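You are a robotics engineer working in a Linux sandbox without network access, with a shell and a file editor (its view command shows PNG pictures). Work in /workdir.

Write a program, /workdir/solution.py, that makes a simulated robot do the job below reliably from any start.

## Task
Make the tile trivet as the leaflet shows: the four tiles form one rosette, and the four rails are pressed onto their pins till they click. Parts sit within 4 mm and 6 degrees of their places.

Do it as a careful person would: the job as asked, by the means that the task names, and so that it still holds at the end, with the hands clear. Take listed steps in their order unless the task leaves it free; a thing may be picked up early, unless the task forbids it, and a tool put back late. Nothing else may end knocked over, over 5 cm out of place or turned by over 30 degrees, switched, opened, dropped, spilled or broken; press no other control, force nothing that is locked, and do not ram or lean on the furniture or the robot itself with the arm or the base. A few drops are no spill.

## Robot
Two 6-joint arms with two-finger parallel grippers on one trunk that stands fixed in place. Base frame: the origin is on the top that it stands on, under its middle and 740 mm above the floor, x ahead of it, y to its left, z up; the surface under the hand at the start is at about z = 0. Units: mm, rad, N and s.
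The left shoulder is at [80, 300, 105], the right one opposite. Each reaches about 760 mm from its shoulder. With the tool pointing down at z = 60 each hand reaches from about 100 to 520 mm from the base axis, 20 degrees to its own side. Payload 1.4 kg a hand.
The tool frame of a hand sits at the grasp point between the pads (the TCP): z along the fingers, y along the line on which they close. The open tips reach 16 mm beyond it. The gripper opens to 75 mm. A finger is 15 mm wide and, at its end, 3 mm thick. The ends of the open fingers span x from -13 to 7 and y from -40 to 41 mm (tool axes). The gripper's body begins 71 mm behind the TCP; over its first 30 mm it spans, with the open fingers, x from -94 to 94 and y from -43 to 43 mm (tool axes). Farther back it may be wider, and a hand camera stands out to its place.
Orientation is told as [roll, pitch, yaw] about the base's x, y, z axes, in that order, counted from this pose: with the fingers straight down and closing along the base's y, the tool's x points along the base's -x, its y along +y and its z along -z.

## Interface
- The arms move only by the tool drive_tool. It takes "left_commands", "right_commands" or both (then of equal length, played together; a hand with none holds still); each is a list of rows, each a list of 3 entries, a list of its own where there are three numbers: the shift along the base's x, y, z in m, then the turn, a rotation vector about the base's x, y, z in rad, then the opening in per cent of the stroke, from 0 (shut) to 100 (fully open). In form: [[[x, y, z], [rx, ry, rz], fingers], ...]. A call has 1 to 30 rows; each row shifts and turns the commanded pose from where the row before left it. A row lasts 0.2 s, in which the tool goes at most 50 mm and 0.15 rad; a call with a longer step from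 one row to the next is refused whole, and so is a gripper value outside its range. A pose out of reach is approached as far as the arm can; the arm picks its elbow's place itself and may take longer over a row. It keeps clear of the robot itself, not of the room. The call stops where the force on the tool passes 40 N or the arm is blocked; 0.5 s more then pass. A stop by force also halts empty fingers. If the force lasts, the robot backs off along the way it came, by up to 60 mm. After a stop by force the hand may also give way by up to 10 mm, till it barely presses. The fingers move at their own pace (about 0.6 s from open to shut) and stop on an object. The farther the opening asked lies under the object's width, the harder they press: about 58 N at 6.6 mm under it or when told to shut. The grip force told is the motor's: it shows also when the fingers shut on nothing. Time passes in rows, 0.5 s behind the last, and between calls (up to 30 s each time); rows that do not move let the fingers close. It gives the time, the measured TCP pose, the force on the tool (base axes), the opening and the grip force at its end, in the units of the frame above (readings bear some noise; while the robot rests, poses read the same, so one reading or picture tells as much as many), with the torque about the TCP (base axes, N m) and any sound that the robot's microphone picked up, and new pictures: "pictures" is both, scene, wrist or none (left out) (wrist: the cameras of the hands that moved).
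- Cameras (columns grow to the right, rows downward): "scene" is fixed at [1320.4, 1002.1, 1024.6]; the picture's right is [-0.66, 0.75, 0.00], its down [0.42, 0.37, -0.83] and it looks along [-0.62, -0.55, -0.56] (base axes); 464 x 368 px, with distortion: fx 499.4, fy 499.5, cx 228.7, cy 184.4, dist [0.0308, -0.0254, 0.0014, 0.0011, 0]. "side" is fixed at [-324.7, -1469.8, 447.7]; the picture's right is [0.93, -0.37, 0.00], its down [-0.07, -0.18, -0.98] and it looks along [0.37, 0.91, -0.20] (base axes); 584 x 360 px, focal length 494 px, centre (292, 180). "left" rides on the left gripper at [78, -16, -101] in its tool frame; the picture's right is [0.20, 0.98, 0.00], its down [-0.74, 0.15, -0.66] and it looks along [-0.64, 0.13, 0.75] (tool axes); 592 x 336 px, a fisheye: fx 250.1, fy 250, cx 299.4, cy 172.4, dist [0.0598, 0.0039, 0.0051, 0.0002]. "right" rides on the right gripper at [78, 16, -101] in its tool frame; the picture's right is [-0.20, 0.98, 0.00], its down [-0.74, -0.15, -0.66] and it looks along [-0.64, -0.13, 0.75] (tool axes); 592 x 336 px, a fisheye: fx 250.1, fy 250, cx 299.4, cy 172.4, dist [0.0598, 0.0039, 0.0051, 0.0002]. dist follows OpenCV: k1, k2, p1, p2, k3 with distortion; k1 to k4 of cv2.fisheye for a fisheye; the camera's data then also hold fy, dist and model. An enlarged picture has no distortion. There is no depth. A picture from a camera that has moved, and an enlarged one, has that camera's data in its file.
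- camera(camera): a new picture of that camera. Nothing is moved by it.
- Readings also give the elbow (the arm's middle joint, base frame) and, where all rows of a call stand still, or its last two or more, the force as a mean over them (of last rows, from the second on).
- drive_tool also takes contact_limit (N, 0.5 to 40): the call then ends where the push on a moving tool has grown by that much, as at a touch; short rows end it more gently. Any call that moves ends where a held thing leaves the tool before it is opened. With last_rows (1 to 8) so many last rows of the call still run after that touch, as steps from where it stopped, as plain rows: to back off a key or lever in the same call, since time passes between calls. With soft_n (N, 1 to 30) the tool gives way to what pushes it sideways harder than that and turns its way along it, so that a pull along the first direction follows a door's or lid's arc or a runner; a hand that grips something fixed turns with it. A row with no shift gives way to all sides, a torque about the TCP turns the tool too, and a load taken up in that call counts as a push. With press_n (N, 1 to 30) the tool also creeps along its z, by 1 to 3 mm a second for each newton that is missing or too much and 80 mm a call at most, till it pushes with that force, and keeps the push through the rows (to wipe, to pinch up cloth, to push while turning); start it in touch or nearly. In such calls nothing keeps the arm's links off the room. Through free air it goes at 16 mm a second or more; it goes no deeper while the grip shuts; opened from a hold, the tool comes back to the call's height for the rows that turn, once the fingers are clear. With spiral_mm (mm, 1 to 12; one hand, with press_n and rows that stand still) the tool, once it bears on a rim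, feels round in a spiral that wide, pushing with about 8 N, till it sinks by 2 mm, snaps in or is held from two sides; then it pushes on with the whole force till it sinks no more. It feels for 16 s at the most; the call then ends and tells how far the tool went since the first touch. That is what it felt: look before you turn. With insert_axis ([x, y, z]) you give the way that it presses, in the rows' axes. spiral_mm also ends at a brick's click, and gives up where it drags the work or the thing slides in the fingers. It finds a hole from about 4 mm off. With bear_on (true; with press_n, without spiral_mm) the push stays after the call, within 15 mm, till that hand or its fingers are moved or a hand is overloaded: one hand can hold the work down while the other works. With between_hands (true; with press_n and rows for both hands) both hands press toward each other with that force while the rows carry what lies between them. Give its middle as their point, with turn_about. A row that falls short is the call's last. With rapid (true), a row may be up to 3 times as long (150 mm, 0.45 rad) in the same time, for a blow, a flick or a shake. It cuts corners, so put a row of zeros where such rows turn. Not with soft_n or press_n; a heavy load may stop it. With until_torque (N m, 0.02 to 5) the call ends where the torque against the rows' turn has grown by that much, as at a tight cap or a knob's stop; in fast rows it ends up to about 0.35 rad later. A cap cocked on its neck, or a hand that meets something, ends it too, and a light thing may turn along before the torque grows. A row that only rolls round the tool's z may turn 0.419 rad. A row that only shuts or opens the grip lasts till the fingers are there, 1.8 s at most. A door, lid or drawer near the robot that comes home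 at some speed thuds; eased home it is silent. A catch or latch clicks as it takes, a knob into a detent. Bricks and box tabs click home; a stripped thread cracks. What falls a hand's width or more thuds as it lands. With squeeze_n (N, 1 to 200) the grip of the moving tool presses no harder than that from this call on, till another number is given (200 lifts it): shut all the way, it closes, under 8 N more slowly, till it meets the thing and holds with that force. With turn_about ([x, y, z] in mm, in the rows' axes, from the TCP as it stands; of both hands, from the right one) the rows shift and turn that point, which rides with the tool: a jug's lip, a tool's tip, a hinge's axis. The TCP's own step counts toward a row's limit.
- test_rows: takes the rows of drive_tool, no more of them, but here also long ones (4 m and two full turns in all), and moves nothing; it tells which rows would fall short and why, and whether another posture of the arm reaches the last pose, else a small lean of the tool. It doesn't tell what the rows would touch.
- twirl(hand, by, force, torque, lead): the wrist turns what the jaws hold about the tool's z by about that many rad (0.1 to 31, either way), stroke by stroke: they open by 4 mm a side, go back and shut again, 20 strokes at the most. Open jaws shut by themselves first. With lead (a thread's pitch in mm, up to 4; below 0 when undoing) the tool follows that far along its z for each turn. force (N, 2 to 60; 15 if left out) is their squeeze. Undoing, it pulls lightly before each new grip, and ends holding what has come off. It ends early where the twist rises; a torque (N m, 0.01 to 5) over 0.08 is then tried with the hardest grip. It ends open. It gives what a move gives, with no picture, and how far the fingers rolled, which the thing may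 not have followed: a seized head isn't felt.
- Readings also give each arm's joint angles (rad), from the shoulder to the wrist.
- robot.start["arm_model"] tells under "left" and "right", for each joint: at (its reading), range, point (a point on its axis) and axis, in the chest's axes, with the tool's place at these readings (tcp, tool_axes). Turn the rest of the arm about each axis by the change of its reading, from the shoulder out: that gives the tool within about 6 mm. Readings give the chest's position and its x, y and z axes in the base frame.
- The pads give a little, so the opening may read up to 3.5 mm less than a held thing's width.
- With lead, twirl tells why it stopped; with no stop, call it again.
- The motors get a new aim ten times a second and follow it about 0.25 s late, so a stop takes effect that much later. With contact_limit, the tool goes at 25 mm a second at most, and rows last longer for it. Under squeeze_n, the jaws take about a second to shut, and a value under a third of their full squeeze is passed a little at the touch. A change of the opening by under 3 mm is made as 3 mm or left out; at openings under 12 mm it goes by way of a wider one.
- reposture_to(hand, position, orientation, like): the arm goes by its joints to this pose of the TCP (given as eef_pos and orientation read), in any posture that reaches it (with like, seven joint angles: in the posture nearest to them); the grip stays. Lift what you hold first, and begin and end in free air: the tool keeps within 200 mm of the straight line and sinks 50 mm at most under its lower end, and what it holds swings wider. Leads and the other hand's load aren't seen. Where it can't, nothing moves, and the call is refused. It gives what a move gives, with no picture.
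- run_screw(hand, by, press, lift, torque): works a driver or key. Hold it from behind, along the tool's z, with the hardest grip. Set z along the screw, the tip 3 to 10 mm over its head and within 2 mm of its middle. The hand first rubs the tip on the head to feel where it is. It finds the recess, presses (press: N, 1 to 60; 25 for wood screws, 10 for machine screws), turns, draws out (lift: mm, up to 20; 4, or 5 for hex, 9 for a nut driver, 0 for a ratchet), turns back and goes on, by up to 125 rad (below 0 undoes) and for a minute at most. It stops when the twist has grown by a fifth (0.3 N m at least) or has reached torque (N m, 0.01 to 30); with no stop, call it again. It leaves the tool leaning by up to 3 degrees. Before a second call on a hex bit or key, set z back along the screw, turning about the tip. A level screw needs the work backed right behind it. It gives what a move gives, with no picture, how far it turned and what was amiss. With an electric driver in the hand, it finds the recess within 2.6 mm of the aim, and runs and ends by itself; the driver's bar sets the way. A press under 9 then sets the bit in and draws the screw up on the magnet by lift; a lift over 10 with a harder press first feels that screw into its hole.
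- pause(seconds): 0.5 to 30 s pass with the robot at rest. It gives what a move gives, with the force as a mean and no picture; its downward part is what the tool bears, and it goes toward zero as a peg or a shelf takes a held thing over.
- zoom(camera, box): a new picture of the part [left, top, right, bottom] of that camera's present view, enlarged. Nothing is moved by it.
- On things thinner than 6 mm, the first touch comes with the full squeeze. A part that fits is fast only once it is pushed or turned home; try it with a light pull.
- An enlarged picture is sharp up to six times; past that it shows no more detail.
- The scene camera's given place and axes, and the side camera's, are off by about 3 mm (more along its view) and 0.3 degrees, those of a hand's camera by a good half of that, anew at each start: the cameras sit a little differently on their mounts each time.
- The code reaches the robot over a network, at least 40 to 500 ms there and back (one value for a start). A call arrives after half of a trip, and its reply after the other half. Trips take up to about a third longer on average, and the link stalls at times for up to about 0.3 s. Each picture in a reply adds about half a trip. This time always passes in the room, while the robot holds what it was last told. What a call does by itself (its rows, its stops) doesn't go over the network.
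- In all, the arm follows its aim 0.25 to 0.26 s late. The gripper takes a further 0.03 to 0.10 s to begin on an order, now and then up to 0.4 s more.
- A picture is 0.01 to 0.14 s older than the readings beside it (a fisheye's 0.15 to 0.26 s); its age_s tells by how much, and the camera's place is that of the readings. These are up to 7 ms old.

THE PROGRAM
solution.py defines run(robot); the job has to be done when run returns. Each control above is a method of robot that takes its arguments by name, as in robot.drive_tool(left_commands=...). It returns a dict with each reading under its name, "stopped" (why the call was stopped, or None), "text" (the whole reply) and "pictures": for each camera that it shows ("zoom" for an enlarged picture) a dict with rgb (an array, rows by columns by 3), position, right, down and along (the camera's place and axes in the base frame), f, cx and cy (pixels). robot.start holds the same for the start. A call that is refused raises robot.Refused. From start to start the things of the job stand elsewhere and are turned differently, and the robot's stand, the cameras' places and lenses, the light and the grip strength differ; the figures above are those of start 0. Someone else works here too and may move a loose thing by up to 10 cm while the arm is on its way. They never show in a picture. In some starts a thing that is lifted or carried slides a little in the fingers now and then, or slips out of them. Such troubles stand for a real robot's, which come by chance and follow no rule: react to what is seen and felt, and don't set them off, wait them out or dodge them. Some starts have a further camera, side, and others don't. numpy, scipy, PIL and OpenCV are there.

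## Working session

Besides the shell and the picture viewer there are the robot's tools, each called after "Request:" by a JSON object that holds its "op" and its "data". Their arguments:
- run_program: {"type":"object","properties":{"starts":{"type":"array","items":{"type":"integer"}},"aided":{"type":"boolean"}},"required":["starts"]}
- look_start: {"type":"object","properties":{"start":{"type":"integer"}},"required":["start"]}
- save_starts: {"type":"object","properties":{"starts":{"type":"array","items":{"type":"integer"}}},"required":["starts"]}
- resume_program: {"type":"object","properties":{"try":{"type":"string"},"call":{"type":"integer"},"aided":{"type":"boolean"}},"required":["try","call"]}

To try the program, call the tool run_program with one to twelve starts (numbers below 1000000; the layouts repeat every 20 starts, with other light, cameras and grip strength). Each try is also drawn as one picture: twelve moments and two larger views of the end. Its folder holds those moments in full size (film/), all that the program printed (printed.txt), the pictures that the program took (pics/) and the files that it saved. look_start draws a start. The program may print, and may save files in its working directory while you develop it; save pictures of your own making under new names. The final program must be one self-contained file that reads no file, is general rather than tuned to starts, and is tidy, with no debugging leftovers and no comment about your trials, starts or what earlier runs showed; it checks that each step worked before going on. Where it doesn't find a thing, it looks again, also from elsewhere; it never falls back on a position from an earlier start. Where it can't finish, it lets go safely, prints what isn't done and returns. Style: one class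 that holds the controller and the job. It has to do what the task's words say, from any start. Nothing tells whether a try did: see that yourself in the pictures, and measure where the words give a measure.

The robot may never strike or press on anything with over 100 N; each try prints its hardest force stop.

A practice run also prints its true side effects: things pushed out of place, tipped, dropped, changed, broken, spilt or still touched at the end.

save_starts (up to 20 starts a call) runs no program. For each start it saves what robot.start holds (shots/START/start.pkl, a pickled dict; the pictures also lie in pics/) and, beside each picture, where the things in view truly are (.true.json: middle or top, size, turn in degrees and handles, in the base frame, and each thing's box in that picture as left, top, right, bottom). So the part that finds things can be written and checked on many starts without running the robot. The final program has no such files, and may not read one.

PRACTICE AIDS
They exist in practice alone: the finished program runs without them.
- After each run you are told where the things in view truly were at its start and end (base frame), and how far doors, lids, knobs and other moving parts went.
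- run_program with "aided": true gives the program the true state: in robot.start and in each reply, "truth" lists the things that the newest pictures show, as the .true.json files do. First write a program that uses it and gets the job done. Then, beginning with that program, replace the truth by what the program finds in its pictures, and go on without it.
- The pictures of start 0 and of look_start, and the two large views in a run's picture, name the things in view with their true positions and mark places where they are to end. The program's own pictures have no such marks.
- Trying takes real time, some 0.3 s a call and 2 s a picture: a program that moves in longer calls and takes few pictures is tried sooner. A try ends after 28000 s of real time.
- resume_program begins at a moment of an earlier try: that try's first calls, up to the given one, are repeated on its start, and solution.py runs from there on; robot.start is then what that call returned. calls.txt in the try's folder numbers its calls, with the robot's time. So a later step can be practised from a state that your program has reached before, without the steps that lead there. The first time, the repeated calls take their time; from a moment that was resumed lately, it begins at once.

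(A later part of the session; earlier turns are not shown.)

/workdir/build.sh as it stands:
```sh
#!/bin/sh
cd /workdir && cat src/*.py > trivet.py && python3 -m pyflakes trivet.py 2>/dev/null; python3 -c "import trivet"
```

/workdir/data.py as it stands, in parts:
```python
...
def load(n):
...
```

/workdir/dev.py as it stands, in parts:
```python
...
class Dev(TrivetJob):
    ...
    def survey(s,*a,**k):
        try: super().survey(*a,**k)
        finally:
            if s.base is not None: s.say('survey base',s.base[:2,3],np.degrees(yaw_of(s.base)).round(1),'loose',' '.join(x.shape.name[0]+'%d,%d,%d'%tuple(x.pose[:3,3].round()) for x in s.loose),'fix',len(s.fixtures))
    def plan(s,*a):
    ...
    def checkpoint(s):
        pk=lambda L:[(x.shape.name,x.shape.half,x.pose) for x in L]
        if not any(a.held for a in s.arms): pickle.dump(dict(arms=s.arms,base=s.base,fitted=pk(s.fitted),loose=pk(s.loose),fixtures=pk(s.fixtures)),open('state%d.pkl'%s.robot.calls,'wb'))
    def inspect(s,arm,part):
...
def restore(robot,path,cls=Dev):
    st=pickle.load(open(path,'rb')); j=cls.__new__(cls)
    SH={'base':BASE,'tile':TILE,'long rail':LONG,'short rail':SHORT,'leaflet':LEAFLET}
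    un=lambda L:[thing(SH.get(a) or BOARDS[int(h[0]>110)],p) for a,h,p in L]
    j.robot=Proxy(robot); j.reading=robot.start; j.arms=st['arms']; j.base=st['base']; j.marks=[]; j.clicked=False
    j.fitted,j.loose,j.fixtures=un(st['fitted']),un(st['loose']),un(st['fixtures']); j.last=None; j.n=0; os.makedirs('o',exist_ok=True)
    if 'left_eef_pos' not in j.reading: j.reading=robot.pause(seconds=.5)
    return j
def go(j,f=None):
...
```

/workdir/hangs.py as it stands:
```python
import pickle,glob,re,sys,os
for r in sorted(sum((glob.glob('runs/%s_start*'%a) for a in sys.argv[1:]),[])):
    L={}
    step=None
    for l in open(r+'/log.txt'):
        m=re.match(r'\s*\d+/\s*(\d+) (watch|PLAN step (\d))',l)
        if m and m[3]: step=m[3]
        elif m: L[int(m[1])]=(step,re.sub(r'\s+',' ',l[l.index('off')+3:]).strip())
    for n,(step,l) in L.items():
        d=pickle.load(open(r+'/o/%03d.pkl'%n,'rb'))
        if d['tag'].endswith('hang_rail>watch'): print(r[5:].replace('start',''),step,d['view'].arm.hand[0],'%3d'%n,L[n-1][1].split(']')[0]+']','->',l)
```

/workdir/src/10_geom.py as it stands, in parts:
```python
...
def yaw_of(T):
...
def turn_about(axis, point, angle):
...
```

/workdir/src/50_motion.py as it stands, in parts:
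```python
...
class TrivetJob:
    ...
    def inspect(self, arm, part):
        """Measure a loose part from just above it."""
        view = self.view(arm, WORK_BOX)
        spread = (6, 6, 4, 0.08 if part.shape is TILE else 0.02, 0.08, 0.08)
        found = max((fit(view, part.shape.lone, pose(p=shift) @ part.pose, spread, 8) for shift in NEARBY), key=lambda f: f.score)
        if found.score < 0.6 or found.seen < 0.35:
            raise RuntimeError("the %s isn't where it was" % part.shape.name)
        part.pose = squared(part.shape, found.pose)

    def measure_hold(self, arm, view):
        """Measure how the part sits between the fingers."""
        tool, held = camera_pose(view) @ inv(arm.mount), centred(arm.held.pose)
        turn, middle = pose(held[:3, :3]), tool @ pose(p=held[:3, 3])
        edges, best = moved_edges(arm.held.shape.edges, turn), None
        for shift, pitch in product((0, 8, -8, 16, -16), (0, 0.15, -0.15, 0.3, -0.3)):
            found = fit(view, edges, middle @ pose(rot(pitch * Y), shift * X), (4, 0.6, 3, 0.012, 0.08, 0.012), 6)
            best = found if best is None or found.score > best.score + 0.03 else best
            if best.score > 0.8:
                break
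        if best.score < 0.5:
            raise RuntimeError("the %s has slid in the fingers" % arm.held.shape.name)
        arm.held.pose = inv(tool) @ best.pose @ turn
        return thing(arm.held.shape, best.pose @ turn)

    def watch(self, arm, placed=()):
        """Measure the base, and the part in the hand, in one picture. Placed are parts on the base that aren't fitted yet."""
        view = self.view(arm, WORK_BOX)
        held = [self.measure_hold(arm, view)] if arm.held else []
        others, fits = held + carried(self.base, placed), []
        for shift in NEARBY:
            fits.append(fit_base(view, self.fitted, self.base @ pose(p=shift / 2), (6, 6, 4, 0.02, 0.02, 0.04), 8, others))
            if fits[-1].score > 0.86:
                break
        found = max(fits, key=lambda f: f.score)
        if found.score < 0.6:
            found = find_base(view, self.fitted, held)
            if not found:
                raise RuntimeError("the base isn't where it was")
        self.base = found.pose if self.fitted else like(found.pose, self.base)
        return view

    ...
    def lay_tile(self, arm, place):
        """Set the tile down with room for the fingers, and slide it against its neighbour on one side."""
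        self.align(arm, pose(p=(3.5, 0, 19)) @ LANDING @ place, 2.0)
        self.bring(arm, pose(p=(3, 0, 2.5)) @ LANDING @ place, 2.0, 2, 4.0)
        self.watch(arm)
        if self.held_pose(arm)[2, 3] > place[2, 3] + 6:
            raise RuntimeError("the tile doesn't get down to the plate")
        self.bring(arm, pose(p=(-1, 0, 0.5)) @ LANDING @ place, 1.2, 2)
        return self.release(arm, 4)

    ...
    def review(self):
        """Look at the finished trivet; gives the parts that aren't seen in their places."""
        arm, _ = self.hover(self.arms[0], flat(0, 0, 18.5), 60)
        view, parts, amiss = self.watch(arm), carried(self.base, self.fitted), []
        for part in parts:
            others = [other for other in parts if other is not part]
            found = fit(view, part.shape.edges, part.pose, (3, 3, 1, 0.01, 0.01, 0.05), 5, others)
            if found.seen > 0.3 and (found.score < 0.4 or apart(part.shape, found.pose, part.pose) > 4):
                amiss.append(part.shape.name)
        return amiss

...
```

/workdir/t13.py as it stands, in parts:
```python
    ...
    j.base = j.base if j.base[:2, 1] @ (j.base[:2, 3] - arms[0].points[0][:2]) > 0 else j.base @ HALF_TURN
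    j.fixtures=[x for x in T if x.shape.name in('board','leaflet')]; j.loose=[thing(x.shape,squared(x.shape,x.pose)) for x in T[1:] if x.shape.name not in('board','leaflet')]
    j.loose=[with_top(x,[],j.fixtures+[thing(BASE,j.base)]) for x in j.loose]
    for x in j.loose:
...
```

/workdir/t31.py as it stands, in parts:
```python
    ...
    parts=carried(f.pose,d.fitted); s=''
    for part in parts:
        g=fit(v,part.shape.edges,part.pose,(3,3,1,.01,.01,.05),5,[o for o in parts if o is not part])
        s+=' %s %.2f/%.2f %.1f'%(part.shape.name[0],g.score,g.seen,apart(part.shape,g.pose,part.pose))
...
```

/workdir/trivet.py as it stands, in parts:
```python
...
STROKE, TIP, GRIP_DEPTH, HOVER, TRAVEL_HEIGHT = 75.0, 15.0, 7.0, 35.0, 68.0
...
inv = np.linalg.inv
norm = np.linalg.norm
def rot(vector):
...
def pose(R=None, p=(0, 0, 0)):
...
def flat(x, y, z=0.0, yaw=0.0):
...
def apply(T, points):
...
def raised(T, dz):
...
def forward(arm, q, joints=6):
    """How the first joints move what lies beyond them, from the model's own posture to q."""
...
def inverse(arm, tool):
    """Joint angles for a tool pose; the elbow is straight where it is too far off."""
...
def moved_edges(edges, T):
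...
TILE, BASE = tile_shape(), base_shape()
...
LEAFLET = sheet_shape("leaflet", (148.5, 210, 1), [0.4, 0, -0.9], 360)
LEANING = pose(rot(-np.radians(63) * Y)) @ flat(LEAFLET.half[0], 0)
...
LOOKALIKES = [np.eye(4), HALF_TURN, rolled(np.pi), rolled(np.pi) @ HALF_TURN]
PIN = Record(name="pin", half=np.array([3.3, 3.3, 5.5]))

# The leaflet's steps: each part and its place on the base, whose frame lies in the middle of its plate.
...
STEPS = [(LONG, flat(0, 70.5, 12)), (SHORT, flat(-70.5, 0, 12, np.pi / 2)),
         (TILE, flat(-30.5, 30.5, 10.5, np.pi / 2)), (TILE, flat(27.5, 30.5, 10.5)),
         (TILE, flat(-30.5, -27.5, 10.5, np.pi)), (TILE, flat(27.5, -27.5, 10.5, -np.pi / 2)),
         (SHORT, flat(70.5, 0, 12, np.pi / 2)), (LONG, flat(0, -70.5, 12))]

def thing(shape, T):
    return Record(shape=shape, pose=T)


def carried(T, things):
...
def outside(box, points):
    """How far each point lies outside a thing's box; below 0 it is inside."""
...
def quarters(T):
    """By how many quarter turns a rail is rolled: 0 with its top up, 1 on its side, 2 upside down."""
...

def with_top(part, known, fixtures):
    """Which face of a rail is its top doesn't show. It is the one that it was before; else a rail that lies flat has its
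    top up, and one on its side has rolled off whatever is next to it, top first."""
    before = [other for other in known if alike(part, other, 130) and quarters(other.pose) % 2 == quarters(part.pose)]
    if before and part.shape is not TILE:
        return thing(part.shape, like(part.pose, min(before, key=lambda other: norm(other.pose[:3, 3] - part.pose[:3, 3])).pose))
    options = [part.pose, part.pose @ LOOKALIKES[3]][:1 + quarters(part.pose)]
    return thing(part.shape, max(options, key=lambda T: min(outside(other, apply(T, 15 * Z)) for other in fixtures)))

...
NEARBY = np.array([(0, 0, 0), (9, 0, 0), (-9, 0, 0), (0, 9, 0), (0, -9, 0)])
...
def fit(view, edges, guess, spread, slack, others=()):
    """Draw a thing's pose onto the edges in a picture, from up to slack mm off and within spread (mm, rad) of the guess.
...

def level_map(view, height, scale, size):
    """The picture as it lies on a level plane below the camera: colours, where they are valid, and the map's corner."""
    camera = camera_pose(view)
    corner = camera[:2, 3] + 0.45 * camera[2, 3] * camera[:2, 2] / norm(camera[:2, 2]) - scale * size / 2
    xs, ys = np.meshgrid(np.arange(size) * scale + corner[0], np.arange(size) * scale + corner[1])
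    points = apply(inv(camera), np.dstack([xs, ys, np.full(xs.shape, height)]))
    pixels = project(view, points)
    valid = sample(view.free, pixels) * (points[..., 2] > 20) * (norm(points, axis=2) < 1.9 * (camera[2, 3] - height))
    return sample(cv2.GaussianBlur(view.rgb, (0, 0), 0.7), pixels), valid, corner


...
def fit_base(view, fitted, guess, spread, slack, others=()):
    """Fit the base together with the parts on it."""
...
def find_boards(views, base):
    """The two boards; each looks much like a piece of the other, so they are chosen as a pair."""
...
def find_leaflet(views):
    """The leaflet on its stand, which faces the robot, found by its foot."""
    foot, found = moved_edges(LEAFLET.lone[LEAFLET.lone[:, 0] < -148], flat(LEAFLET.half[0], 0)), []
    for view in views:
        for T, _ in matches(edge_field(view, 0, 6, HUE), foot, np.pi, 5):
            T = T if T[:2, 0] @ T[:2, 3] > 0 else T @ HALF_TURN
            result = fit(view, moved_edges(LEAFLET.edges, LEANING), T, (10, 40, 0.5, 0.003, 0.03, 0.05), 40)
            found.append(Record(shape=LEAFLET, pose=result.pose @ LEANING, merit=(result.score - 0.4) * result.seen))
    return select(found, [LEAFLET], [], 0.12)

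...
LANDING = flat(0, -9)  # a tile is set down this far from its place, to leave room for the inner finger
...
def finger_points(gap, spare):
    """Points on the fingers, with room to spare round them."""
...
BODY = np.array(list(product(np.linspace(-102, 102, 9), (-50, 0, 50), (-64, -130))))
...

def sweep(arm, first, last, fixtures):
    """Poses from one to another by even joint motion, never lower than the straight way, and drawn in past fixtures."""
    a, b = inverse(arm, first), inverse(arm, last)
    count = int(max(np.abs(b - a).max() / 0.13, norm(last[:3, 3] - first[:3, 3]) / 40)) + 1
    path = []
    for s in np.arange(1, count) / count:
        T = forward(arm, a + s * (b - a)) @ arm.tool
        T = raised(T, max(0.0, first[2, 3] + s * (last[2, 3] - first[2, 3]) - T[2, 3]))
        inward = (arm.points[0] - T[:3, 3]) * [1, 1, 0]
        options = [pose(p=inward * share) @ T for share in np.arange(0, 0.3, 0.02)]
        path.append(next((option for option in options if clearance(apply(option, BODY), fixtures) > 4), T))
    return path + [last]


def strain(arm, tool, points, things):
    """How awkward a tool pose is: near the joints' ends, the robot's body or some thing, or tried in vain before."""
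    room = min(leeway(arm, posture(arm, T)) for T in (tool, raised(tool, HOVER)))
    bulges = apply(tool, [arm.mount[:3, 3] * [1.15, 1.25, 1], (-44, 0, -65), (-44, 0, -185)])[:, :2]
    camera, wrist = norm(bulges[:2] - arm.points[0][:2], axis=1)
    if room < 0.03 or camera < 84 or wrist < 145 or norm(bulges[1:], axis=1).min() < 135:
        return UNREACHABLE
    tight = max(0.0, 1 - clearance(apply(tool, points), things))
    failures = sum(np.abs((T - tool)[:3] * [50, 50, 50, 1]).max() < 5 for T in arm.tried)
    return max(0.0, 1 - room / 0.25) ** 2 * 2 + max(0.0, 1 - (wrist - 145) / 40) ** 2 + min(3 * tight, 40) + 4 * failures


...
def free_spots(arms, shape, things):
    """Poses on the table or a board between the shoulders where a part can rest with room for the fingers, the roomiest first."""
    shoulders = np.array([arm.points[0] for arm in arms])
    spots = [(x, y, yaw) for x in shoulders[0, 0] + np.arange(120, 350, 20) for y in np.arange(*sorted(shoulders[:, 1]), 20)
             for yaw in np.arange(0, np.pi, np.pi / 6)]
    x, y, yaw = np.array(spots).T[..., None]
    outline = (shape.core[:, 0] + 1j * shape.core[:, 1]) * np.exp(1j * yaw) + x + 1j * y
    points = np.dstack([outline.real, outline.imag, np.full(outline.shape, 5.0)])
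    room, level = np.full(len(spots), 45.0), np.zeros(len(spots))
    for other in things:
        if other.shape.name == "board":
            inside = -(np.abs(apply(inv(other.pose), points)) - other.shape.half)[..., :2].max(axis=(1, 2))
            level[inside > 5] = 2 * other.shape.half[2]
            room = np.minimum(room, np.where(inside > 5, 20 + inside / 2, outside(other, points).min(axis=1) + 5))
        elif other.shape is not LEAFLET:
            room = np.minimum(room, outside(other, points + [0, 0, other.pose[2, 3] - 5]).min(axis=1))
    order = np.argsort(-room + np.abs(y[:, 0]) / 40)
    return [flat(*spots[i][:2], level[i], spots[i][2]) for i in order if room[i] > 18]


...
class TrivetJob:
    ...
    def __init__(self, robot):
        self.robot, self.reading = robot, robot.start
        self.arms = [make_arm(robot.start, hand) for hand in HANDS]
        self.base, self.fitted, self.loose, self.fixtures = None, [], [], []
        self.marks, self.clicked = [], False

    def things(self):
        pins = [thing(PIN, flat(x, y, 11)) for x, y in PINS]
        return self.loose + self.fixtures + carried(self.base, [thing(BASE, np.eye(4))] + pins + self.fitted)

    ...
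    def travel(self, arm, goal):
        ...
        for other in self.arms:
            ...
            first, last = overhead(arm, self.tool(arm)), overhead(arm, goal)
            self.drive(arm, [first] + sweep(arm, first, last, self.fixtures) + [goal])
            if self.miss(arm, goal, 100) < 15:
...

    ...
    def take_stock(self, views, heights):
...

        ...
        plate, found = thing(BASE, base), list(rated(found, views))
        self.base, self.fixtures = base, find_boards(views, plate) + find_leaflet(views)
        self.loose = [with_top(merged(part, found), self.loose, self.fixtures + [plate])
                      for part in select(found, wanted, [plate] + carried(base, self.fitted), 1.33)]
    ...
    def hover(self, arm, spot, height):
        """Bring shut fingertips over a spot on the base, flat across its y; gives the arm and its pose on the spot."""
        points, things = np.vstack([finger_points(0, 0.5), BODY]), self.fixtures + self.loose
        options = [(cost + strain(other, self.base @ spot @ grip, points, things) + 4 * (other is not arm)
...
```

View /workdir/runs/022_start71/film.png

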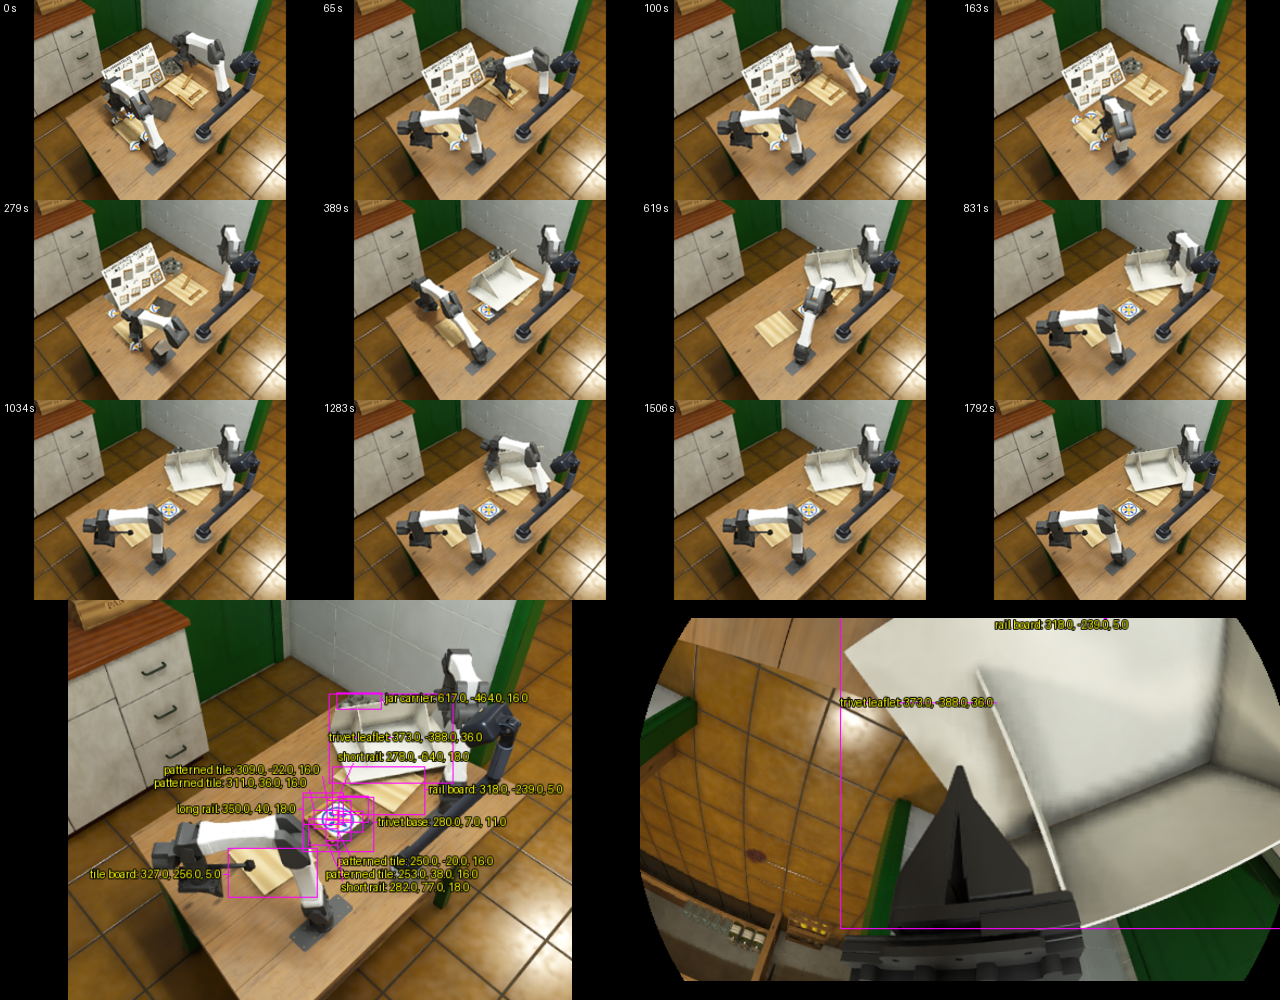

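```bash
cd /workdir
sed -n '244,250p' runs/022_start71/readings.txt | cut -c1-170; grep -n "^24[4-9] \|^25[0-2] " runs/022_start71/readings.txt | cut -c1-170; cat > t32.py <<'E'
from data import *
st=pickle.load(open('runs/022_start71/state235.pkl','rb'))
print([(a,p[:3,3].round(),np.degrees(yaw_of(p)).round()) for a,h,p in st['fixtures']])
for n in range(20,40):
    arms,T=pickle.load(open('v/things%d.pkl'%n,'rb')); L=[p for a,h,p in T if a=='leaflet'][0]
    tr=[t for t in pickle.load(open('shots/%d/start.pkl'%(n-20),'rb')).get('truth',[]) if 'leaflet' in t['name']]
    if not tr:
        import json; tr=[t for f in glob.glob('shots/%d/pics/*.true.json'%(n-20)) for t in (lambda j:j if isinstance(j,list) else j.get('things',[]))(json.load(open(f))) if 'leaflet' in t['name']]
    t=tr[0]; print(n,(L[:3,3]-t['centre']).round(),round(np.degrees(yaw_of(L))-90-t.get('yaw',t.get('turn',0)),1),np.round(t['centre'][:2]),end=' | ')
print(t)
E
python3 t32.py
```

```text
330 lay_tile>bring>reach>drive l 5 [ -0.4   0.7 -17.8]  -> [239.5, -18.6, 33.0] F [0 0 0] gap 57.2 
332 lay_tile>bring>reach>drive l 2 [-0.   4.1 -2.3]  -> [239.8, -16.7, 30.4] F [ 1 -3  0] gap 57.2 
333 lay_tile>bring>reach>drive l 1 [-0.2  1.4  0.1]  -> [239.6, -15.9, 30.3] F [ 1 -3  2] gap 57.2 
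334 tch>lay_tile>release>set_gap l 1 [0. 0. 0.]  -> [239.4, -15.5, 30.2] F [ 0 -1  1] gap 62.1 
335 lay_tile>release>reach>drive l 4 [ 1.2 -1.9 30.4]  -> [239.6, -14.7, 56.2] F [-4  6 -3] gap 62.1 
336 t_part>push_tile>hover>drive l 2 [-36.   -1.8  -1.6]  -> [204.2, -18.0, 58.6] F [ 1 -2  1] gap 62.1 
337 part>push_tile>hover>set_gap l 1 [0. 0. 0.]  -> [204.6, -17.5, 58.9] F [1 0 0] gap 0.0 
186:244 pick>reach>drive l 1 [ 0.6 -0.5  0.9]  -> [525.6, 291.6, 18.0] F [-4 -1  0] gap 72.3 
187:245 fetch>pick>set_gap l 1 [0. 0. 0.]  -> [525.8, 291.4, 17.9] F [-2  0  0] gap 56.9 
188:246 fetch>pick>drive l 3 [ 0.6 -0.5 22.4]  -> [524.0, 291.1, 31.7] F [-2  0 -2] gap 56.9 
189:247 fetch>travel>reach>drive l 2 [-0.7  0.2 23.3]  -> [523.0, 290.8, 55.4] F [-10  -1  -4] gap 56.9 
190:248 fit_part>fetch>travel>drive l 30 [-208.6 -290.2   14.3]  -> [318.9, -0.7, 78.3] F [ 4 -4  2] gap 56.9 
191:249 fit_part>fetch>travel>drive l 2 [ -8.5  -5.9 -13. ]  -> [308.8, -5.0, 62.5] F [ 2 -3  1] gap 56.9 
192:251 let_go>set_down>travel>drive l 30 [213.8 284.    9.7]  -> [522.4, 277.5, 73.1] F [-8 -1 -2] gap 56.9 
193:252 let_go>set_down>travel>drive l 2 [  3.9  15.3 -33.9]  -> [525.5, 292.6, 36.7] F [-4  0  0] gap 56.9 
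[('board', array([334., 258.,   4.]), np.float64(88.0)), ('board', array([ 335., -224.,    4.]), np.float64(0.0)), ('leaflet', array([573.,  24., 130.]), np.float64(-0.0))]
20 [-22.  -3.  -1.] -0.2 [587.  71.] | 21 [-23.   0.  -3.] 0.3 [590.  78.] | 22 [-20.  -0.  -3.] -0.5 [577. 138.] | 23 [-24.  -1.  -1.] 0.1 [595. -23.] | 24 [-21.  -2.  -5.] 0.3 [598. 144.] | 25 [-18.  10.  -5.] 0.2 [595. 127.] | 26 [-18.  -0.  -4.] -0.3 [585. -89.] | 27 [-22.   0.  -3.] 0.2 [597. 140.] | Traceback (most recent call last):
  File "/workdir/t32.py", line 9, in <module>
    t=tr[0]; print(n,(L[:3,3]-t['centre']).round(),round(np.degrees(yaw_of(L))-90-t.get('yaw',t.get('turn',0)),1),np.round(t['centre'][:2]),end=' | ')
      ~~^^^
IndexError: list index out of range
```

```bash
cd /workdir && cat > ed.py <<'E'
def sub(path,*pairs):
    s=open(path).read()
    for a,b in pairs:
        assert s.count(a)==1,(path,s.count(a),a)
        s=s.replace(a,b)
    open(path,'w').write(s)
def between(path,a,b):
    s=open(path).read(); i=s.index(a); return s[i:s.index(b,i)] if b else s[i:]
H,G,S,V,P,M=['/workdir/src/'+n+'.py' for n in ('00_head','10_geom','20_shapes','30_vision','40_plan','50_motion')]
E
python3 - <<'E'
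from ed import *
sub(S,('PIN = Record(name="pin", half=np.array([3.3, 3.3, 5.5]))','PIN = Record(name="pin", half=np.array([3.3, 3.3, 5.5]))\nSTAND = Record(name="stand", half=np.array([160.0, 222, 100]))  # the leaflet with all that is behind it'))
sub(V,(between(V,"            found.append(Record(shape=LEAFLET",None),'''            if (result.score - 0.4) * result.seen > 0.12:
                found.append(result)
    best = sorted(found, key=lambda f: (0.4 - f.score) * f.seen)[:1]
    return [thing(STAND, f.pose @ LEANING @ flat(0, 0, 4 - STAND.half[2])) for f in best]
'''))
sub(P,(between(P,"def sweep(","def strain("),'''def sweep(arm, first, last, stands):
    """Poses from one to another by even joint motion, never lower than the straight way, and drawn back toward the
    robot as far as it takes to pass the leaflet with room to spare."""
    a, b = inverse(arm, first), inverse(arm, last)
    count = int(max(np.abs(b - a).max() / 0.13, norm(last[:3, 3] - first[:3, 3]) / 40)) + 2
    path = [forward(arm, q) @ arm.tool for q in np.linspace(a, b, count)]
    path = [raised(T, max(0.0, z - T[2, 3])) for T, z in zip(path, np.linspace(first[2, 3], last[2, 3], count))]
    points = np.vstack([BODY, apply(arm.held.pose, arm.held.shape.corners) if arm.held else finger_points(STROKE, 0)])
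    for limit in range(440, 290, -15):
        path = [flat(min(0.0, limit - T[0, 3]), 0) @ T for T in path]
        if all(outside(stand, apply(T, points)).min() > 25 for T in path for stand in stands):
            break
    return path + [last]


'''),
("+ min(3 * tight, 40) +","+ 3 * tight +"),
("        elif other.shape is not LEAFLET:","        else:"))
sub(M,("sweep(arm, first, last, self.fixtures)","sweep(arm, first, last, self.stands)"),
("        self.base, self.fitted, self.loose, self.fixtures = None, [], [], []","        self.base, self.fitted, self.loose, self.boards, self.stands = None, [], [], [], []"),
("return self.loose + self.fixtures + carried","return self.loose + self.boards + self.stands + carried"),
("        self.base, self.fixtures = base, find_boards(views, plate) + find_leaflet(views)","        self.base, self.boards, self.stands = base, find_boards(views, plate), self.stands or find_leaflet(views)"),
("self.loose, self.fixtures + [plate])","self.loose, self.boards + [plate])"),
("BODY]), self.fixtures + self.loose","BODY]), self.stands + self.loose"))
sub(S,("def with_top(part, known, fixtures):","def with_top(part, known, plates):"),("for other in fixtures)))","for other in plates)))"),("rolled off whatever is next to it","rolled off the plate next to it"))
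s=open('dev.py').read()
s=s.replace("len(s.fixtures)","len(s.boards),len(s.stands)").replace("fixtures=pk(s.fixtures)","fixtures=pk(s.boards+s.stands)").replace("'leaflet':LEAFLET}","'stand':STAND,'leaflet':LEAFLET}")
s=s.replace("j.fitted,j.loose,j.fixtures=un(st['fitted']),un(st['loose']),un(st['fixtures']);","j.fitted,j.loose,F=un(st['fitted']),un(st['loose']),un(st['fixtures']); j.boards=[x for x in F if x.shape.name=='board']; j.stands=[x if x.shape is STAND else thing(STAND,x.pose@flat(0,0,-96)) for x in F if x.shape.name!='board'];")
open('dev.py','w').write(s)
s=open('t13.py').read()
s=s.replace("j.fixtures=[x for x in T if x.shape.name in('board','leaflet')];","j.boards=[x for x in T if x.shape.name=='board']; j.stands=[thing(STAND,x.pose@flat(0,0,-96)) for x in T if x.shape is LEAFLET];").replace("j.fixtures+","j.boards+")
open('t13.py','w').write(s)
E
./build.sh; grep -n "fixtures" trivet.py
sed 's/  */ /g' runs/022_start69/log.txt | grep -B7 -A2 "^Setback" | cut -c1-160; echo; sed 's/  */ /g' runs/022_start43/log.txt | grep -B5 -A3 "^Setback" | cut -c1-160; grep -h "press st" runs/022*/log.txt | awk '{printf "%s/%s ",$5,$7}'; python3 hangs.py 022 | cut -c1-110
```

```text
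139/ 33 inspect [ 0.17 1.44 -0.25 0.09 -0.37 0.02] 0.97/1.00
143/ 33 picked gap 57.0 hold [-0.47 0. -0.07 0. 0.33 0. ]
145/ 34 watch dbase [ 0.45 -0.83 -1.03 0.15] dhold [ 1.2 -0.07 -0.12 0.02 -0.28 0.08] off [ 2.25 -9.68 27.21] [ 0.28 -0.67 -0.43] 0.97/0.99 0.83/0.67
148/ 35 watch dbase [-0.67 -0.32 1.14 -0.09] dhold [ 0.06 0.01 -0.07 -0.01 -0.03 -0.02] off [ 5.73 -8.24 18.3 ] [ 0.01 -0.11 -0.06] 0.97/0.99 0.86/0.61
151/ 36 watch dbase [0.24 0.65 0.11 0.05] dhold [ 0.02 -0.01 -0.01 -0. -0.1 -0.01] off [ 2.72 -10.3 15.69] [-0.3 0.32 0.28] 0.96/0.99 0.86/0.63
153/ 37 watch dbase [-0.39 0.27 0.08 0.01] dhold [-0.03 0. 0.04 0.01 0.06 0.01] off [ 2.72 -10.31 17.77] [-0.14 0.04 -0.01] 0.97/0.99 0.86/0.64
156/ 38 watch dbase [ 0.91 0.03 -0.32 -0.05] dhold [ 0.02 -0. -0.02 0. -0.01 -0.01] off [ 2.73 -10.12 6.29] [ 0.18 -0.14 -0.09] 0.97/0.99 0.88/0.63
Setback: the tile doesn't get down to the plate
189/ 50 survey base [244.86 -8.01] -90.0 loose t242,235,18 t472,312,4 t329,314,16 l375,-192,14 s190,-253,10 fix 3
189/ 50 PLAN step 3 tile [242.15 235.26 17.91] left cost 0.5 lean 8 
--
301/ 72 PLAN step 6 short rail [ 190.36 -253.11 10.27] right cost 8.4 lean 0 via [400. 0.1 6.5]
306/ 73 inspect [ 5.95 4.85 2.52 -0.03 0.77 -4.89] 0.88/1.00
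308/ 74 inspect [-6.43 -3.5 -0.54 0.04 -0.84 3.78] 0.86/1.00
310/ 75 inspect [-0.1 -0.12 -0.32 -0. 0.34 0.63] 0.85/1.00
315/ 75 picked gap 11.9 hold [ 0.58 -0.46 0. -0. -0. -0.13]
321/ 75 PLAN step 6 short rail [400. 0.1 6.5] right cost 0.0 lean 0 
324/ 76 inspect [-0. 0. 0. 0. 0. 0.] 0.41/1.00
Setback: the short rail isn't where it was
352/ 88 survey base [244.71 -7.9 ] -90.0 loose l375,-192,14 s403,5,5 fix 3
352/ 88 PLAN step 6 short rail [403.2 4.54 5.05] left cost 0.5 lean 8 

256/ 56 press stages 2 clicked True moved [ 0.82 0.4 1.01 0.09 0.06 -0.17]
257/ 56 PLAN step 7 long rail [ 417.82 -278.42 15.93] right cost 0.0 lean 0 
260/ 57 inspect [-0.75 -0.15 1.7 0. 0.85 -0.17] 0.80/1.00
266/ 57 picked gap 20.9 hold [-0.5 0. 0.09 -0. 0.15 -0. ]
 !! call 267 drive_tool stopped: stopped in row 4 (right hand): the held thing left the tool; the commanded pose is now the measured one | sound: None | 
Setback: the long rail isn't between the fingers as it should be
294/ 69 survey base [332.96 -15.1 ] -110.3 loose l416,-257,16 fix 3
294/ 69 PLAN step 7 long rail [ 416.24 -257.46 16.11] right cost 0.5 lean 8 
297/ 70 inspect [ 0.06 0.82 3.26 -0. 2.34 0.08] 0.75/1.00
2/True 2/True 2/True 1/True 1/True 1/True 1/True 1/True 1/True 1/True 1/True clicked/moved 1/True 1/True 1/True 022_43 0 r  18 [-0. 0.2 16.16] -> [ 0.45 -0. 3.09] [ 0.25 -0.51 -0.12] 0.95/0.71 0.85/0.36
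022_43 1 r  22 [ 0.34 -0.77 16.51] -> [ 0.13 -0.2 3.02] [-0.31 -0.43 0.22] 0.88/0.77 0.91/0.43
022_43 6 r  56 [-0.54 -1.13 15.27] -> [-0.29 -0.89 5.95] [0.32 0.56 0.33] 0.92/0.76 0.90/0.57
022_43 7 r  75 [-0.42 -0.52 14.95] -> [-2.14 0.28 12.47] [ 0.01 -0.37 0.05] 0.94/0.71 0.78/0.58
022_43 7 r  79 [ 0.48 -0.67 15.94] -> [ 1.12 -0.15 5.26] [ 0.17 -0.03 -0.07] 0.86/0.71 0.80/0.57
022_44 0 r  19 [-0.76 0.36 13.49] -> [-0.22 0.71 4.39] [ 0.22 -0.24 -0.04] 0.91/0.69 0.88/0.38
022_44 1 l  23 [-0.32 -1.07 16.59] -> [ 0.29 -0.59 2.04] [ 0.26 -0.1 0.37] 0.94/0.76 0.91/0.46
022_44 6 r  53 [ 0.42 -0.69 13.74] -> [ 0.2 -0.23 5.61] [-0.29 0.05 0.12] 0.76/0.80 0.91/0.60
022_44 7 l  59 [ 0.41 -0.54 15.37] -> [ 0.22 -0.12 4.59] [ 0.1 0.48 -0.21] 0.88/0.66 0.88/0.57
022_69 0 r  19 [ 0.58 0.25 14.55] -> [-0.26 -0.09 4.2 ] [ 0.15 -0.34 0.27] 0.94/0.71 0.86/0.38
022_69 1 r  24 [ 0.88 -0.39 14.17] -> [ 0.45 -0.29 4.98] [ 0.17 0.17 -0.04] 0.95/0.78 0.90/0.55
022_69 6 l  93 [ 0.42 -0.48 15.86] -> [ 0.06 -0.77 5.55] [-0.28 -0.2 -0.12] 0.85/0.81 0.81/0.63
022_69 7 r  99 [ 0.24 -0.77 16.52] -> [-2.24 0.48 11.9 ] [ 0.08 -0.4 -0.05] 0.91/0.70 0.82/0.55
022_69 7 r 102 [ 1.58 -1.12 14.42] -> [ 0.83 -0.6 5.41] [0.51 0.39 0.04] 0.89/0.70 0.82/0.55
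022_71 0 r  18 [-0.39 -0.66 14.16] -> [-0.61 0.15 4.11] [ 0.43 -0.09 -0.04] 0.94/0.66 0.77/0.49
022_71 1 l  23 [ 0.18 0.07 17.05] -> [0. 0.3 4.63] [ 0.57 -0.1 -0.26] 0.91/0.76 0.87/0.46
022_71 6 r  98 [-0.46 -0.41 15.44] -> [ 0.23 -0.1 4.36] [1.08 0.32 0.16] 0.92/0.74 0.85/0.58
```

```bash
cd /workdir && grep "^15[0-7] " runs/022_start69/readings.txt | cut -c1-150; python3 mont.py v/a.png 3 440 runs/022_start69/o/038.jpg runs/022_start69/o/073.jpg runs/022_start69/o/076.jpg
```

```text
150 align>bring>reach>drive l 1 [ 0.2 -0.4  2.1]  -> [264.1, -38.7, 47.6] F [ 1 -1  0] gap 57.0 
152 align>bring>reach>drive l 1 [ 1.  -0.5  2.1]  -> [264.3, -38.3, 49.7] F [ 0  0 -2] gap 57.0 
154 lay_tile>bring>reach>drive l 4 [  0.7  -0.  -15.4]  -> [263.9, -39.0, 38.9] F [ 1 -2  0] gap 57.0 
155 lay_tile>bring>reach>drive l 1 [ 0.8  0.4 -3.3]  -> [264.2, -39.1, 38.0] F [0 0 0] gap 57.0 
157 let_go>set_down>travel>drive l 11 [-21.6 275.2  15.1]  -> [243.6, 235.6, 48.3] F [ 6 -2  0] gap 57.0 
```

View /workdir/v/a.png

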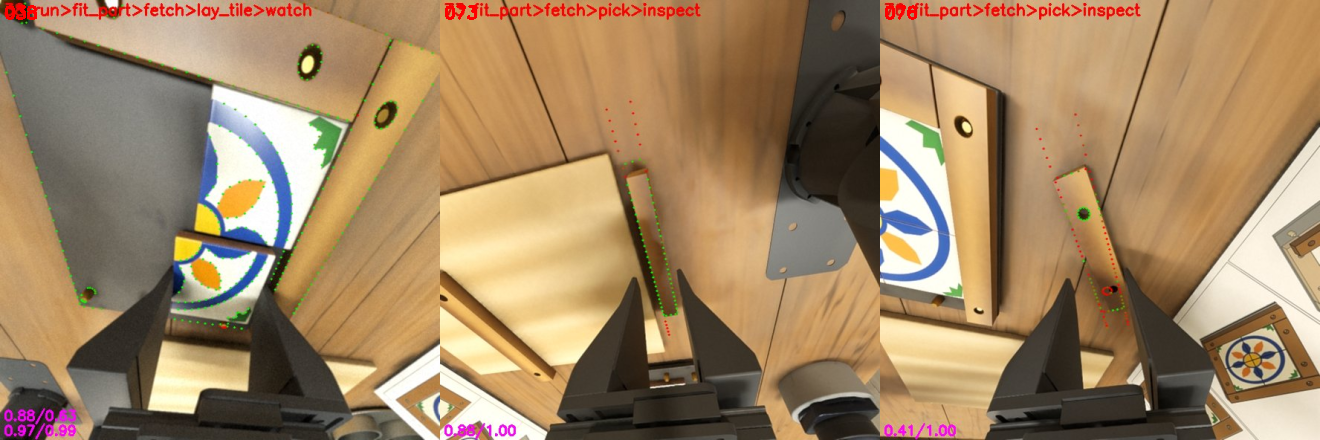

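```bash
cd /workdir && python3 - <<'E'
from ed import *
sub(V,("def level_map(",'''def best_of(fits, enough):
    """The best of some fits, the earlier ones preferred; they are only made till one is good enough."""
    best = next(fits)
    while best.score < enough and (found := next(fits, None)):
        best = found if found.score > best.score + 0.02 else best
    return best


def level_map('''))
sub(M,(between(M,"        found = max((fit(view, part.shape.lone","        if found.score < 0.6 or"),'''        guesses = (turn_about(Z, part.pose[:3, 3], yaw) @ pose(p=shift) @ part.pose for yaw in (0, 0.1, -0.1) for shift in NEARBY)
        found = best_of((fit(view, part.shape.lone, guess, spread, 8) for guess in guesses), 0.88)
'''),
(between(M,"        edges, best = moved_edges(arm.held","        if best.score < 0.5:"),'''        edges = moved_edges(arm.held.shape.edges, turn)
        guesses = (middle @ pose(rot(pitch * Y), shift * X) for shift in (0, 8, -8, 16, -16) for pitch in (0, 0.15, -0.15, 0.3, -0.3))
        best = best_of((fit(view, edges, guess, (4, 0.6, 3, 0.012, 0.08, 0.012), 6) for guess in guesses), 0.8)
'''),
(between(M,"        others, fits = held +","        if found.score < 0.6:\n            found = find_base"),'''        spread, others = (6, 6, 4, 0.02, 0.02, 0.04), held + carried(self.base, placed)
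        found = best_of((fit_base(view, self.fitted, self.base @ pose(p=shift / 2), spread, 8, others) for shift in NEARBY), 0.86)
'''),
("@ LANDING @ place, 2.0, 2, 4.0)","@ LANDING @ place, 2.0, 3, 4.0)"),
("> place[2, 3] + 6:","> place[2, 3] + 7.5:"),
("@ LANDING @ place, 1.2, 2)","@ LANDING @ place, 1.2, 3)"),
(between(M,"        for part in parts:\n            others","        return amiss"),'''        for part, (shape, place) in zip(parts, STEPS):
            others = [other for other in parts if other is not part]
            found = fit(view, shape.edges, part.pose, (3, 3, 1, 0.01, 0.01, 0.05), 5, others)
            astray = shape is TILE and norm((inv(self.base) @ found.pose - CENTRING @ place)[:2, 3]) > 4
            if found.seen > 0.3 and (found.score < 0.4 or astray):
                amiss.append(shape.name)
'''))
sub(S,("\n\ndef thing(","CENTRING = flat(1.5, -1.5)  # from there to the middle of the finished frame\n\n\ndef thing("))
E
./build.sh; cat > solution.py <<'E'
import sys; sys.path.insert(0,'/workdir')
from dev import *
_w=trivet.with_top; first=[True]
def wrong(part,known,plates):
    p=_w(part,known,plates)
    if not known and quarters(p.pose)==1: p.pose=p.pose@LOOKALIKES[3]
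    return p
trivet.with_top=wrong
def run(robot): go(Dev(robot))
E
```

```text
(no output)
```

Request:
{"op": "run_program", "data": {"starts": [89,91,45,47], "aided": true}}

```text
start 89: the program ran to its end; ended at 1218 s after 642 calls; force stops 0; side effects: none; picture: runs/023_start89/film.png
truly, at the start (base frame, mm): trivet base middle [245.0, -8.0, 11.0], turned -90.0 degrees; patterned tile middle [213.0, 363.0, 12.0], turned -172.0 degrees; patterned tile middle [243.0, 235.0, 15.0], turned -61.0 degrees; patterned tile middle [330.0, 314.0, 15.0], turned -93.0 degrees; patterned tile middle [474.0, 313.0, 5.0], turned 88.0 degrees; long rail middle [420.0, -223.0, 17.0], turned -90.0 degrees; short rail middle [317.0, -170.0, 17.0], turned 168.0 degrees; long rail middle [375.0, -191.0, 17.0], turned -85.0 degrees; short rail middle [189.0, -252.0, 11.0], turned 115.0 degrees; tile board middle [331.0, 264.0, 5.0], turned -88.0 degrees; rail board middle [335.0, -223.0, 5.0], turned -90.0 degrees; jar carrier middle [575.0, -313.0, 16.0], turned -90.0 degrees; trivet leaflet middle [594.0, 35.0, 133.0], turned -88.0 degrees; hoop board middle [215.0, -263.0, -260.0], turned -90.0 degrees
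truly, at the end (base frame, mm): trivet base middle [245.0, -8.0, 11.0], turned -90.0 degrees; patterned tile middle [276.0, 23.0, 16.0], turned 0.0 degrees; patterned tile middle [216.0, -37.0, 16.0], turned -178.0 degrees; patterned tile middle [217.0, 23.0, 16.0], turned 90.0 degrees; patterned tile middle [276.0, -36.0, 16.0], turned -90.0 degrees; long rail middle [316.0, -8.0, 18.0], turned -90.0 degrees; short rail middle [245.0, 63.0, 18.0], turned 90.0 degrees; long rail middle [175.0, -8.0, 18.0], turned -90.0 degrees; short rail middle [245.0, -78.0, 18.0], turned 90.0 degrees; tile board middle [331.0, 264.0, 5.0], turned -88.0 degrees; rail board middle [335.0, -223.0, 5.0], turned -90.0 degrees; jar carrier middle [575.0, -313.0, 16.0], turned -90.0 degrees
Setback: the long rail isn't between the fingers as it should be
Setback: the tile isn't between the fingers as it should be
Setback: the short rail doesn't click
Setback: the short rail doesn't click
The trivet is assembled.
 real time 1499 s, 153 pictures, fitted 8

start 91: the program ran to its end; ended at 1738 s after 859 calls; force stops 0; side effects: none; picture: runs/023_start91/film.png
truly, at the start (base frame, mm): trivet base middle [336.0, 33.0, 11.0], turned -72.0 degrees; patterned tile middle [461.0, 304.0, 11.0], turned 1.0 degrees; patterned tile middle [238.0, 260.0, 15.0], turned 0.0 degrees; patterned tile middle [233.0, 346.0, 14.0], turned -38.0 degrees; patterned tile middle [422.0, 213.0, 15.0], turned -90.0 degrees; long rail middle [374.0, -280.0, 17.0], turned -71.0 degrees; short rail middle [482.0, -144.0, 11.0], turned 4.0 degrees; long rail middle [252.0, -126.0, 17.0], turned 176.0 degrees; short rail middle [249.0, -223.0, 17.0], turned 0.0 degrees;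 tile board middle [334.0, 259.0, 5.0], turned -92.0 degrees; rail board middle [335.0, -223.0, 5.0], turned -90.0 degrees; jar carrier middle [575.0, -313.0, 16.0], turned -90.0 degrees; trivet leaflet middle [595.0, 27.0, 133.0], turned -90.0 degrees; stave board middle [215.0, 317.0, -252.0], turned -90.0 degrees
truly, at the end (base frame, mm): trivet base middle [336.0, 33.0, 11.0], turned -72.0 degrees; patterned tile middle [374.0, 15.0, 16.0], turned -72.0 degrees; patterned tile middle [356.0, 71.0, 16.0], turned 18.0 degrees; patterned tile middle [319.0, -2.0, 16.0], turned -162.0 degrees; patterned tile middle [301.0, 54.0, 16.0], turned 108.0 degrees; long rail middle [404.0, 55.0, 18.0], turned 108.0 degrees; short rail middle [358.0, -34.0, 18.0], turned -72.0 degrees; long rail middle [269.0, 12.0, 18.0], turned -72.0 degrees; short rail middle [315.0, 100.0, 18.0], turned -73.0 degrees; tile board middle [334.0, 259.0, 5.0], turned -92.0 degrees; rail board middle [335.0, -222.0, 5.0], turned -90.0 degrees; jar carrier middle [575.0, -313.0, 16.0], turned -90.0 degrees; stave board middle [215.0, 317.0, -252.0], turned -90.0 degrees
Setback: the short rail doesn't click
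Setback: the short rail doesn't click
Setback: the short rail isn't where it was
Setback: the short rail doesn't click
Setback: the short rail isn't where it was
Setback: the short rail doesn't click
The trivet is assembled.
 real time 2038 s, 211 pictures, fitted 8

start 45: the program ran to its end; ended at 533 s after 326 calls; force stops 0; side effects: none; picture: runs/023_start45/film.png
truly, at the start (base frame, mm): trivet base middle [307.0, 123.0, 11.0], turned -150.0 degrees; patterned tile middle [441.0, 375.0, 14.0], turned 66.0 degrees; patterned tile middle [296.0, 314.0, 15.0], turned 89.0 degrees; patterned tile middle [397.0, 487.0, 13.0], turned 10.0 degrees; patterned tile middle [373.0, 285.0, 15.0], turned 180.0 degrees; long rail middle [381.0, -177.0, 17.0], turned 87.0 degrees; short rail middle [253.0, -97.0, 17.0], turned -3.0 degrees; long rail middle [311.0, -181.0, 17.0], turned -92.0 degrees; short rail middle [156.0, -135.0, 14.0], turned -112.0 degrees; tile board middle [335.0, 377.0, 5.0], turned -90.0 degrees; rail board middle [308.0, -144.0, 5.0], turned -91.0 degrees; jar carrier middle [575.0, -213.0, 16.0], turned -90.0 degrees; trivet leaflet middle [595.0, 127.0, 133.0], turned -90.0 degrees; stave board middle [215.0, 417.0, -252.0], turned -90.0 degrees; hoop board middle [215.0, -163.0, -260.0], turned -90.0 degrees
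truly, at the end (base frame, mm): trivet base middle [307.0, 123.0, 11.0], turned -150.0 degrees; patterned tile middle [319.0, 162.0, 16.0], turned 30.0 degrees; patterned tile middle [298.0, 83.0, 16.0], turned -150.0 degrees; patterned tile middle [269.0, 133.0, 16.0], turned 120.0 degrees; patterned tile middle [348.0, 112.0, 16.0], turned -60.0 degrees; long rail middle [271.0, 184.0, 18.0], turned 30.0 degrees; short rail middle [368.0, 159.0, 18.0], turned 30.0 degrees; long rail middle [342.0, 62.0, 18.0], turned -150.0 degrees; short rail middle [246.0, 88.0, 18.0], turned -150.0 degrees; tile board middle [335.0, 377.0, 5.0], turned -90.0 degrees; rail board middle [308.0, -144.0, 5.0], turned -91.0 degrees; stave board middle [215.0, 417.0, -252.0], turned -90.0 degrees; pale block middle [115.0, 457.0, -246.0], turned -90.0 degrees; pale block middle [115.0, 377.0, -246.0], turned -90.0 degrees; jar carrier middle [575.0, -213.0, 16.0], turned -90.0 degrees
Setback: the tile isn't where it was
The trivet is assembled.
 real time 692 s, 76 pictures, fitted 8

start 47: the program ran to its end; ended at 433 s after 277 calls; force stops 0; side effects: none; picture: runs/023_start47/film.png
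truly, at the start (base frame, mm): trivet base middle [294.0, 144.0, 11.0], turned 96.0 degrees; patterned tile middle [255.0, 477.0, 15.0], turned -68.0 degrees; patterned tile middle [199.0, 374.0, 10.0], turned 146.0 degrees; patterned tile middle [446.0, 449.0, 12.0], turned -127.0 degrees; patterned tile middle [321.0, 335.0, 15.0], turned -165.0 degrees; long rail middle [400.0, -49.0, 17.0], turned -58.0 degrees; short rail middle [264.0, -51.0, 17.0], turned -13.0 degrees; long rail middle [364.0, -221.0, 17.0], turned 93.0 degrees; short rail middle [163.0, -118.0, 7.0], turned 2.0 degrees; tile board middle [335.0, 392.0, 5.0], turned -85.0 degrees; rail board middle [335.0, -123.0, 5.0], turned -90.0 degrees; jar carrier middle [575.0, -213.0, 16.0], turned -90.0 degrees; trivet leaflet middle [597.0, 140.0, 133.0], turned -90.0 degrees; oak stave middle [340.0, 515.0, -212.0], turned -90.0 degrees; stave board middle [215.0, 417.0, -252.0], turned -90.0 degrees; hoop board middle [215.0, -163.0, -260.0], turned -90.0 degrees
truly, at the end (base frame, mm): trivet base middle [294.0, 144.0, 11.0], turned 96.0 degrees; patterned tile middle [327.0, 119.0, 16.0], turned -84.0 degrees; patterned tile middle [321.0, 177.0, 16.0], turned 6.0 degrees; patterned tile middle [263.0, 171.0, 16.0], turned 96.0 degrees; patterned tile middle [269.0, 113.0, 16.0], turned -174.0 degrees; long rail middle [364.0, 151.0, 18.0], turned -84.0 degrees; short rail middle [301.0, 74.0, 18.0], turned 96.0 degrees; long rail middle [224.0, 137.0, 18.0], turned 96.0 degrees; short rail middle [287.0, 214.0, 18.0], turned 96.0 degrees; tile board middle [335.0, 392.0, 5.0], turned -85.0 degrees; oak stave middle [340.0, 515.0, -212.0], turned -90.0 degrees; rail board middle [335.0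, -123.0, 5.0], turned -90.0 degrees; stave board middle [215.0, 417.0, -252.0], turned -90.0 degrees; jar carrier middle [575.0, -213.0, 16.0], turned -90.0 degrees
The trivet is assembled.
 real time 552 s, 60 pictures, fitted 8
```

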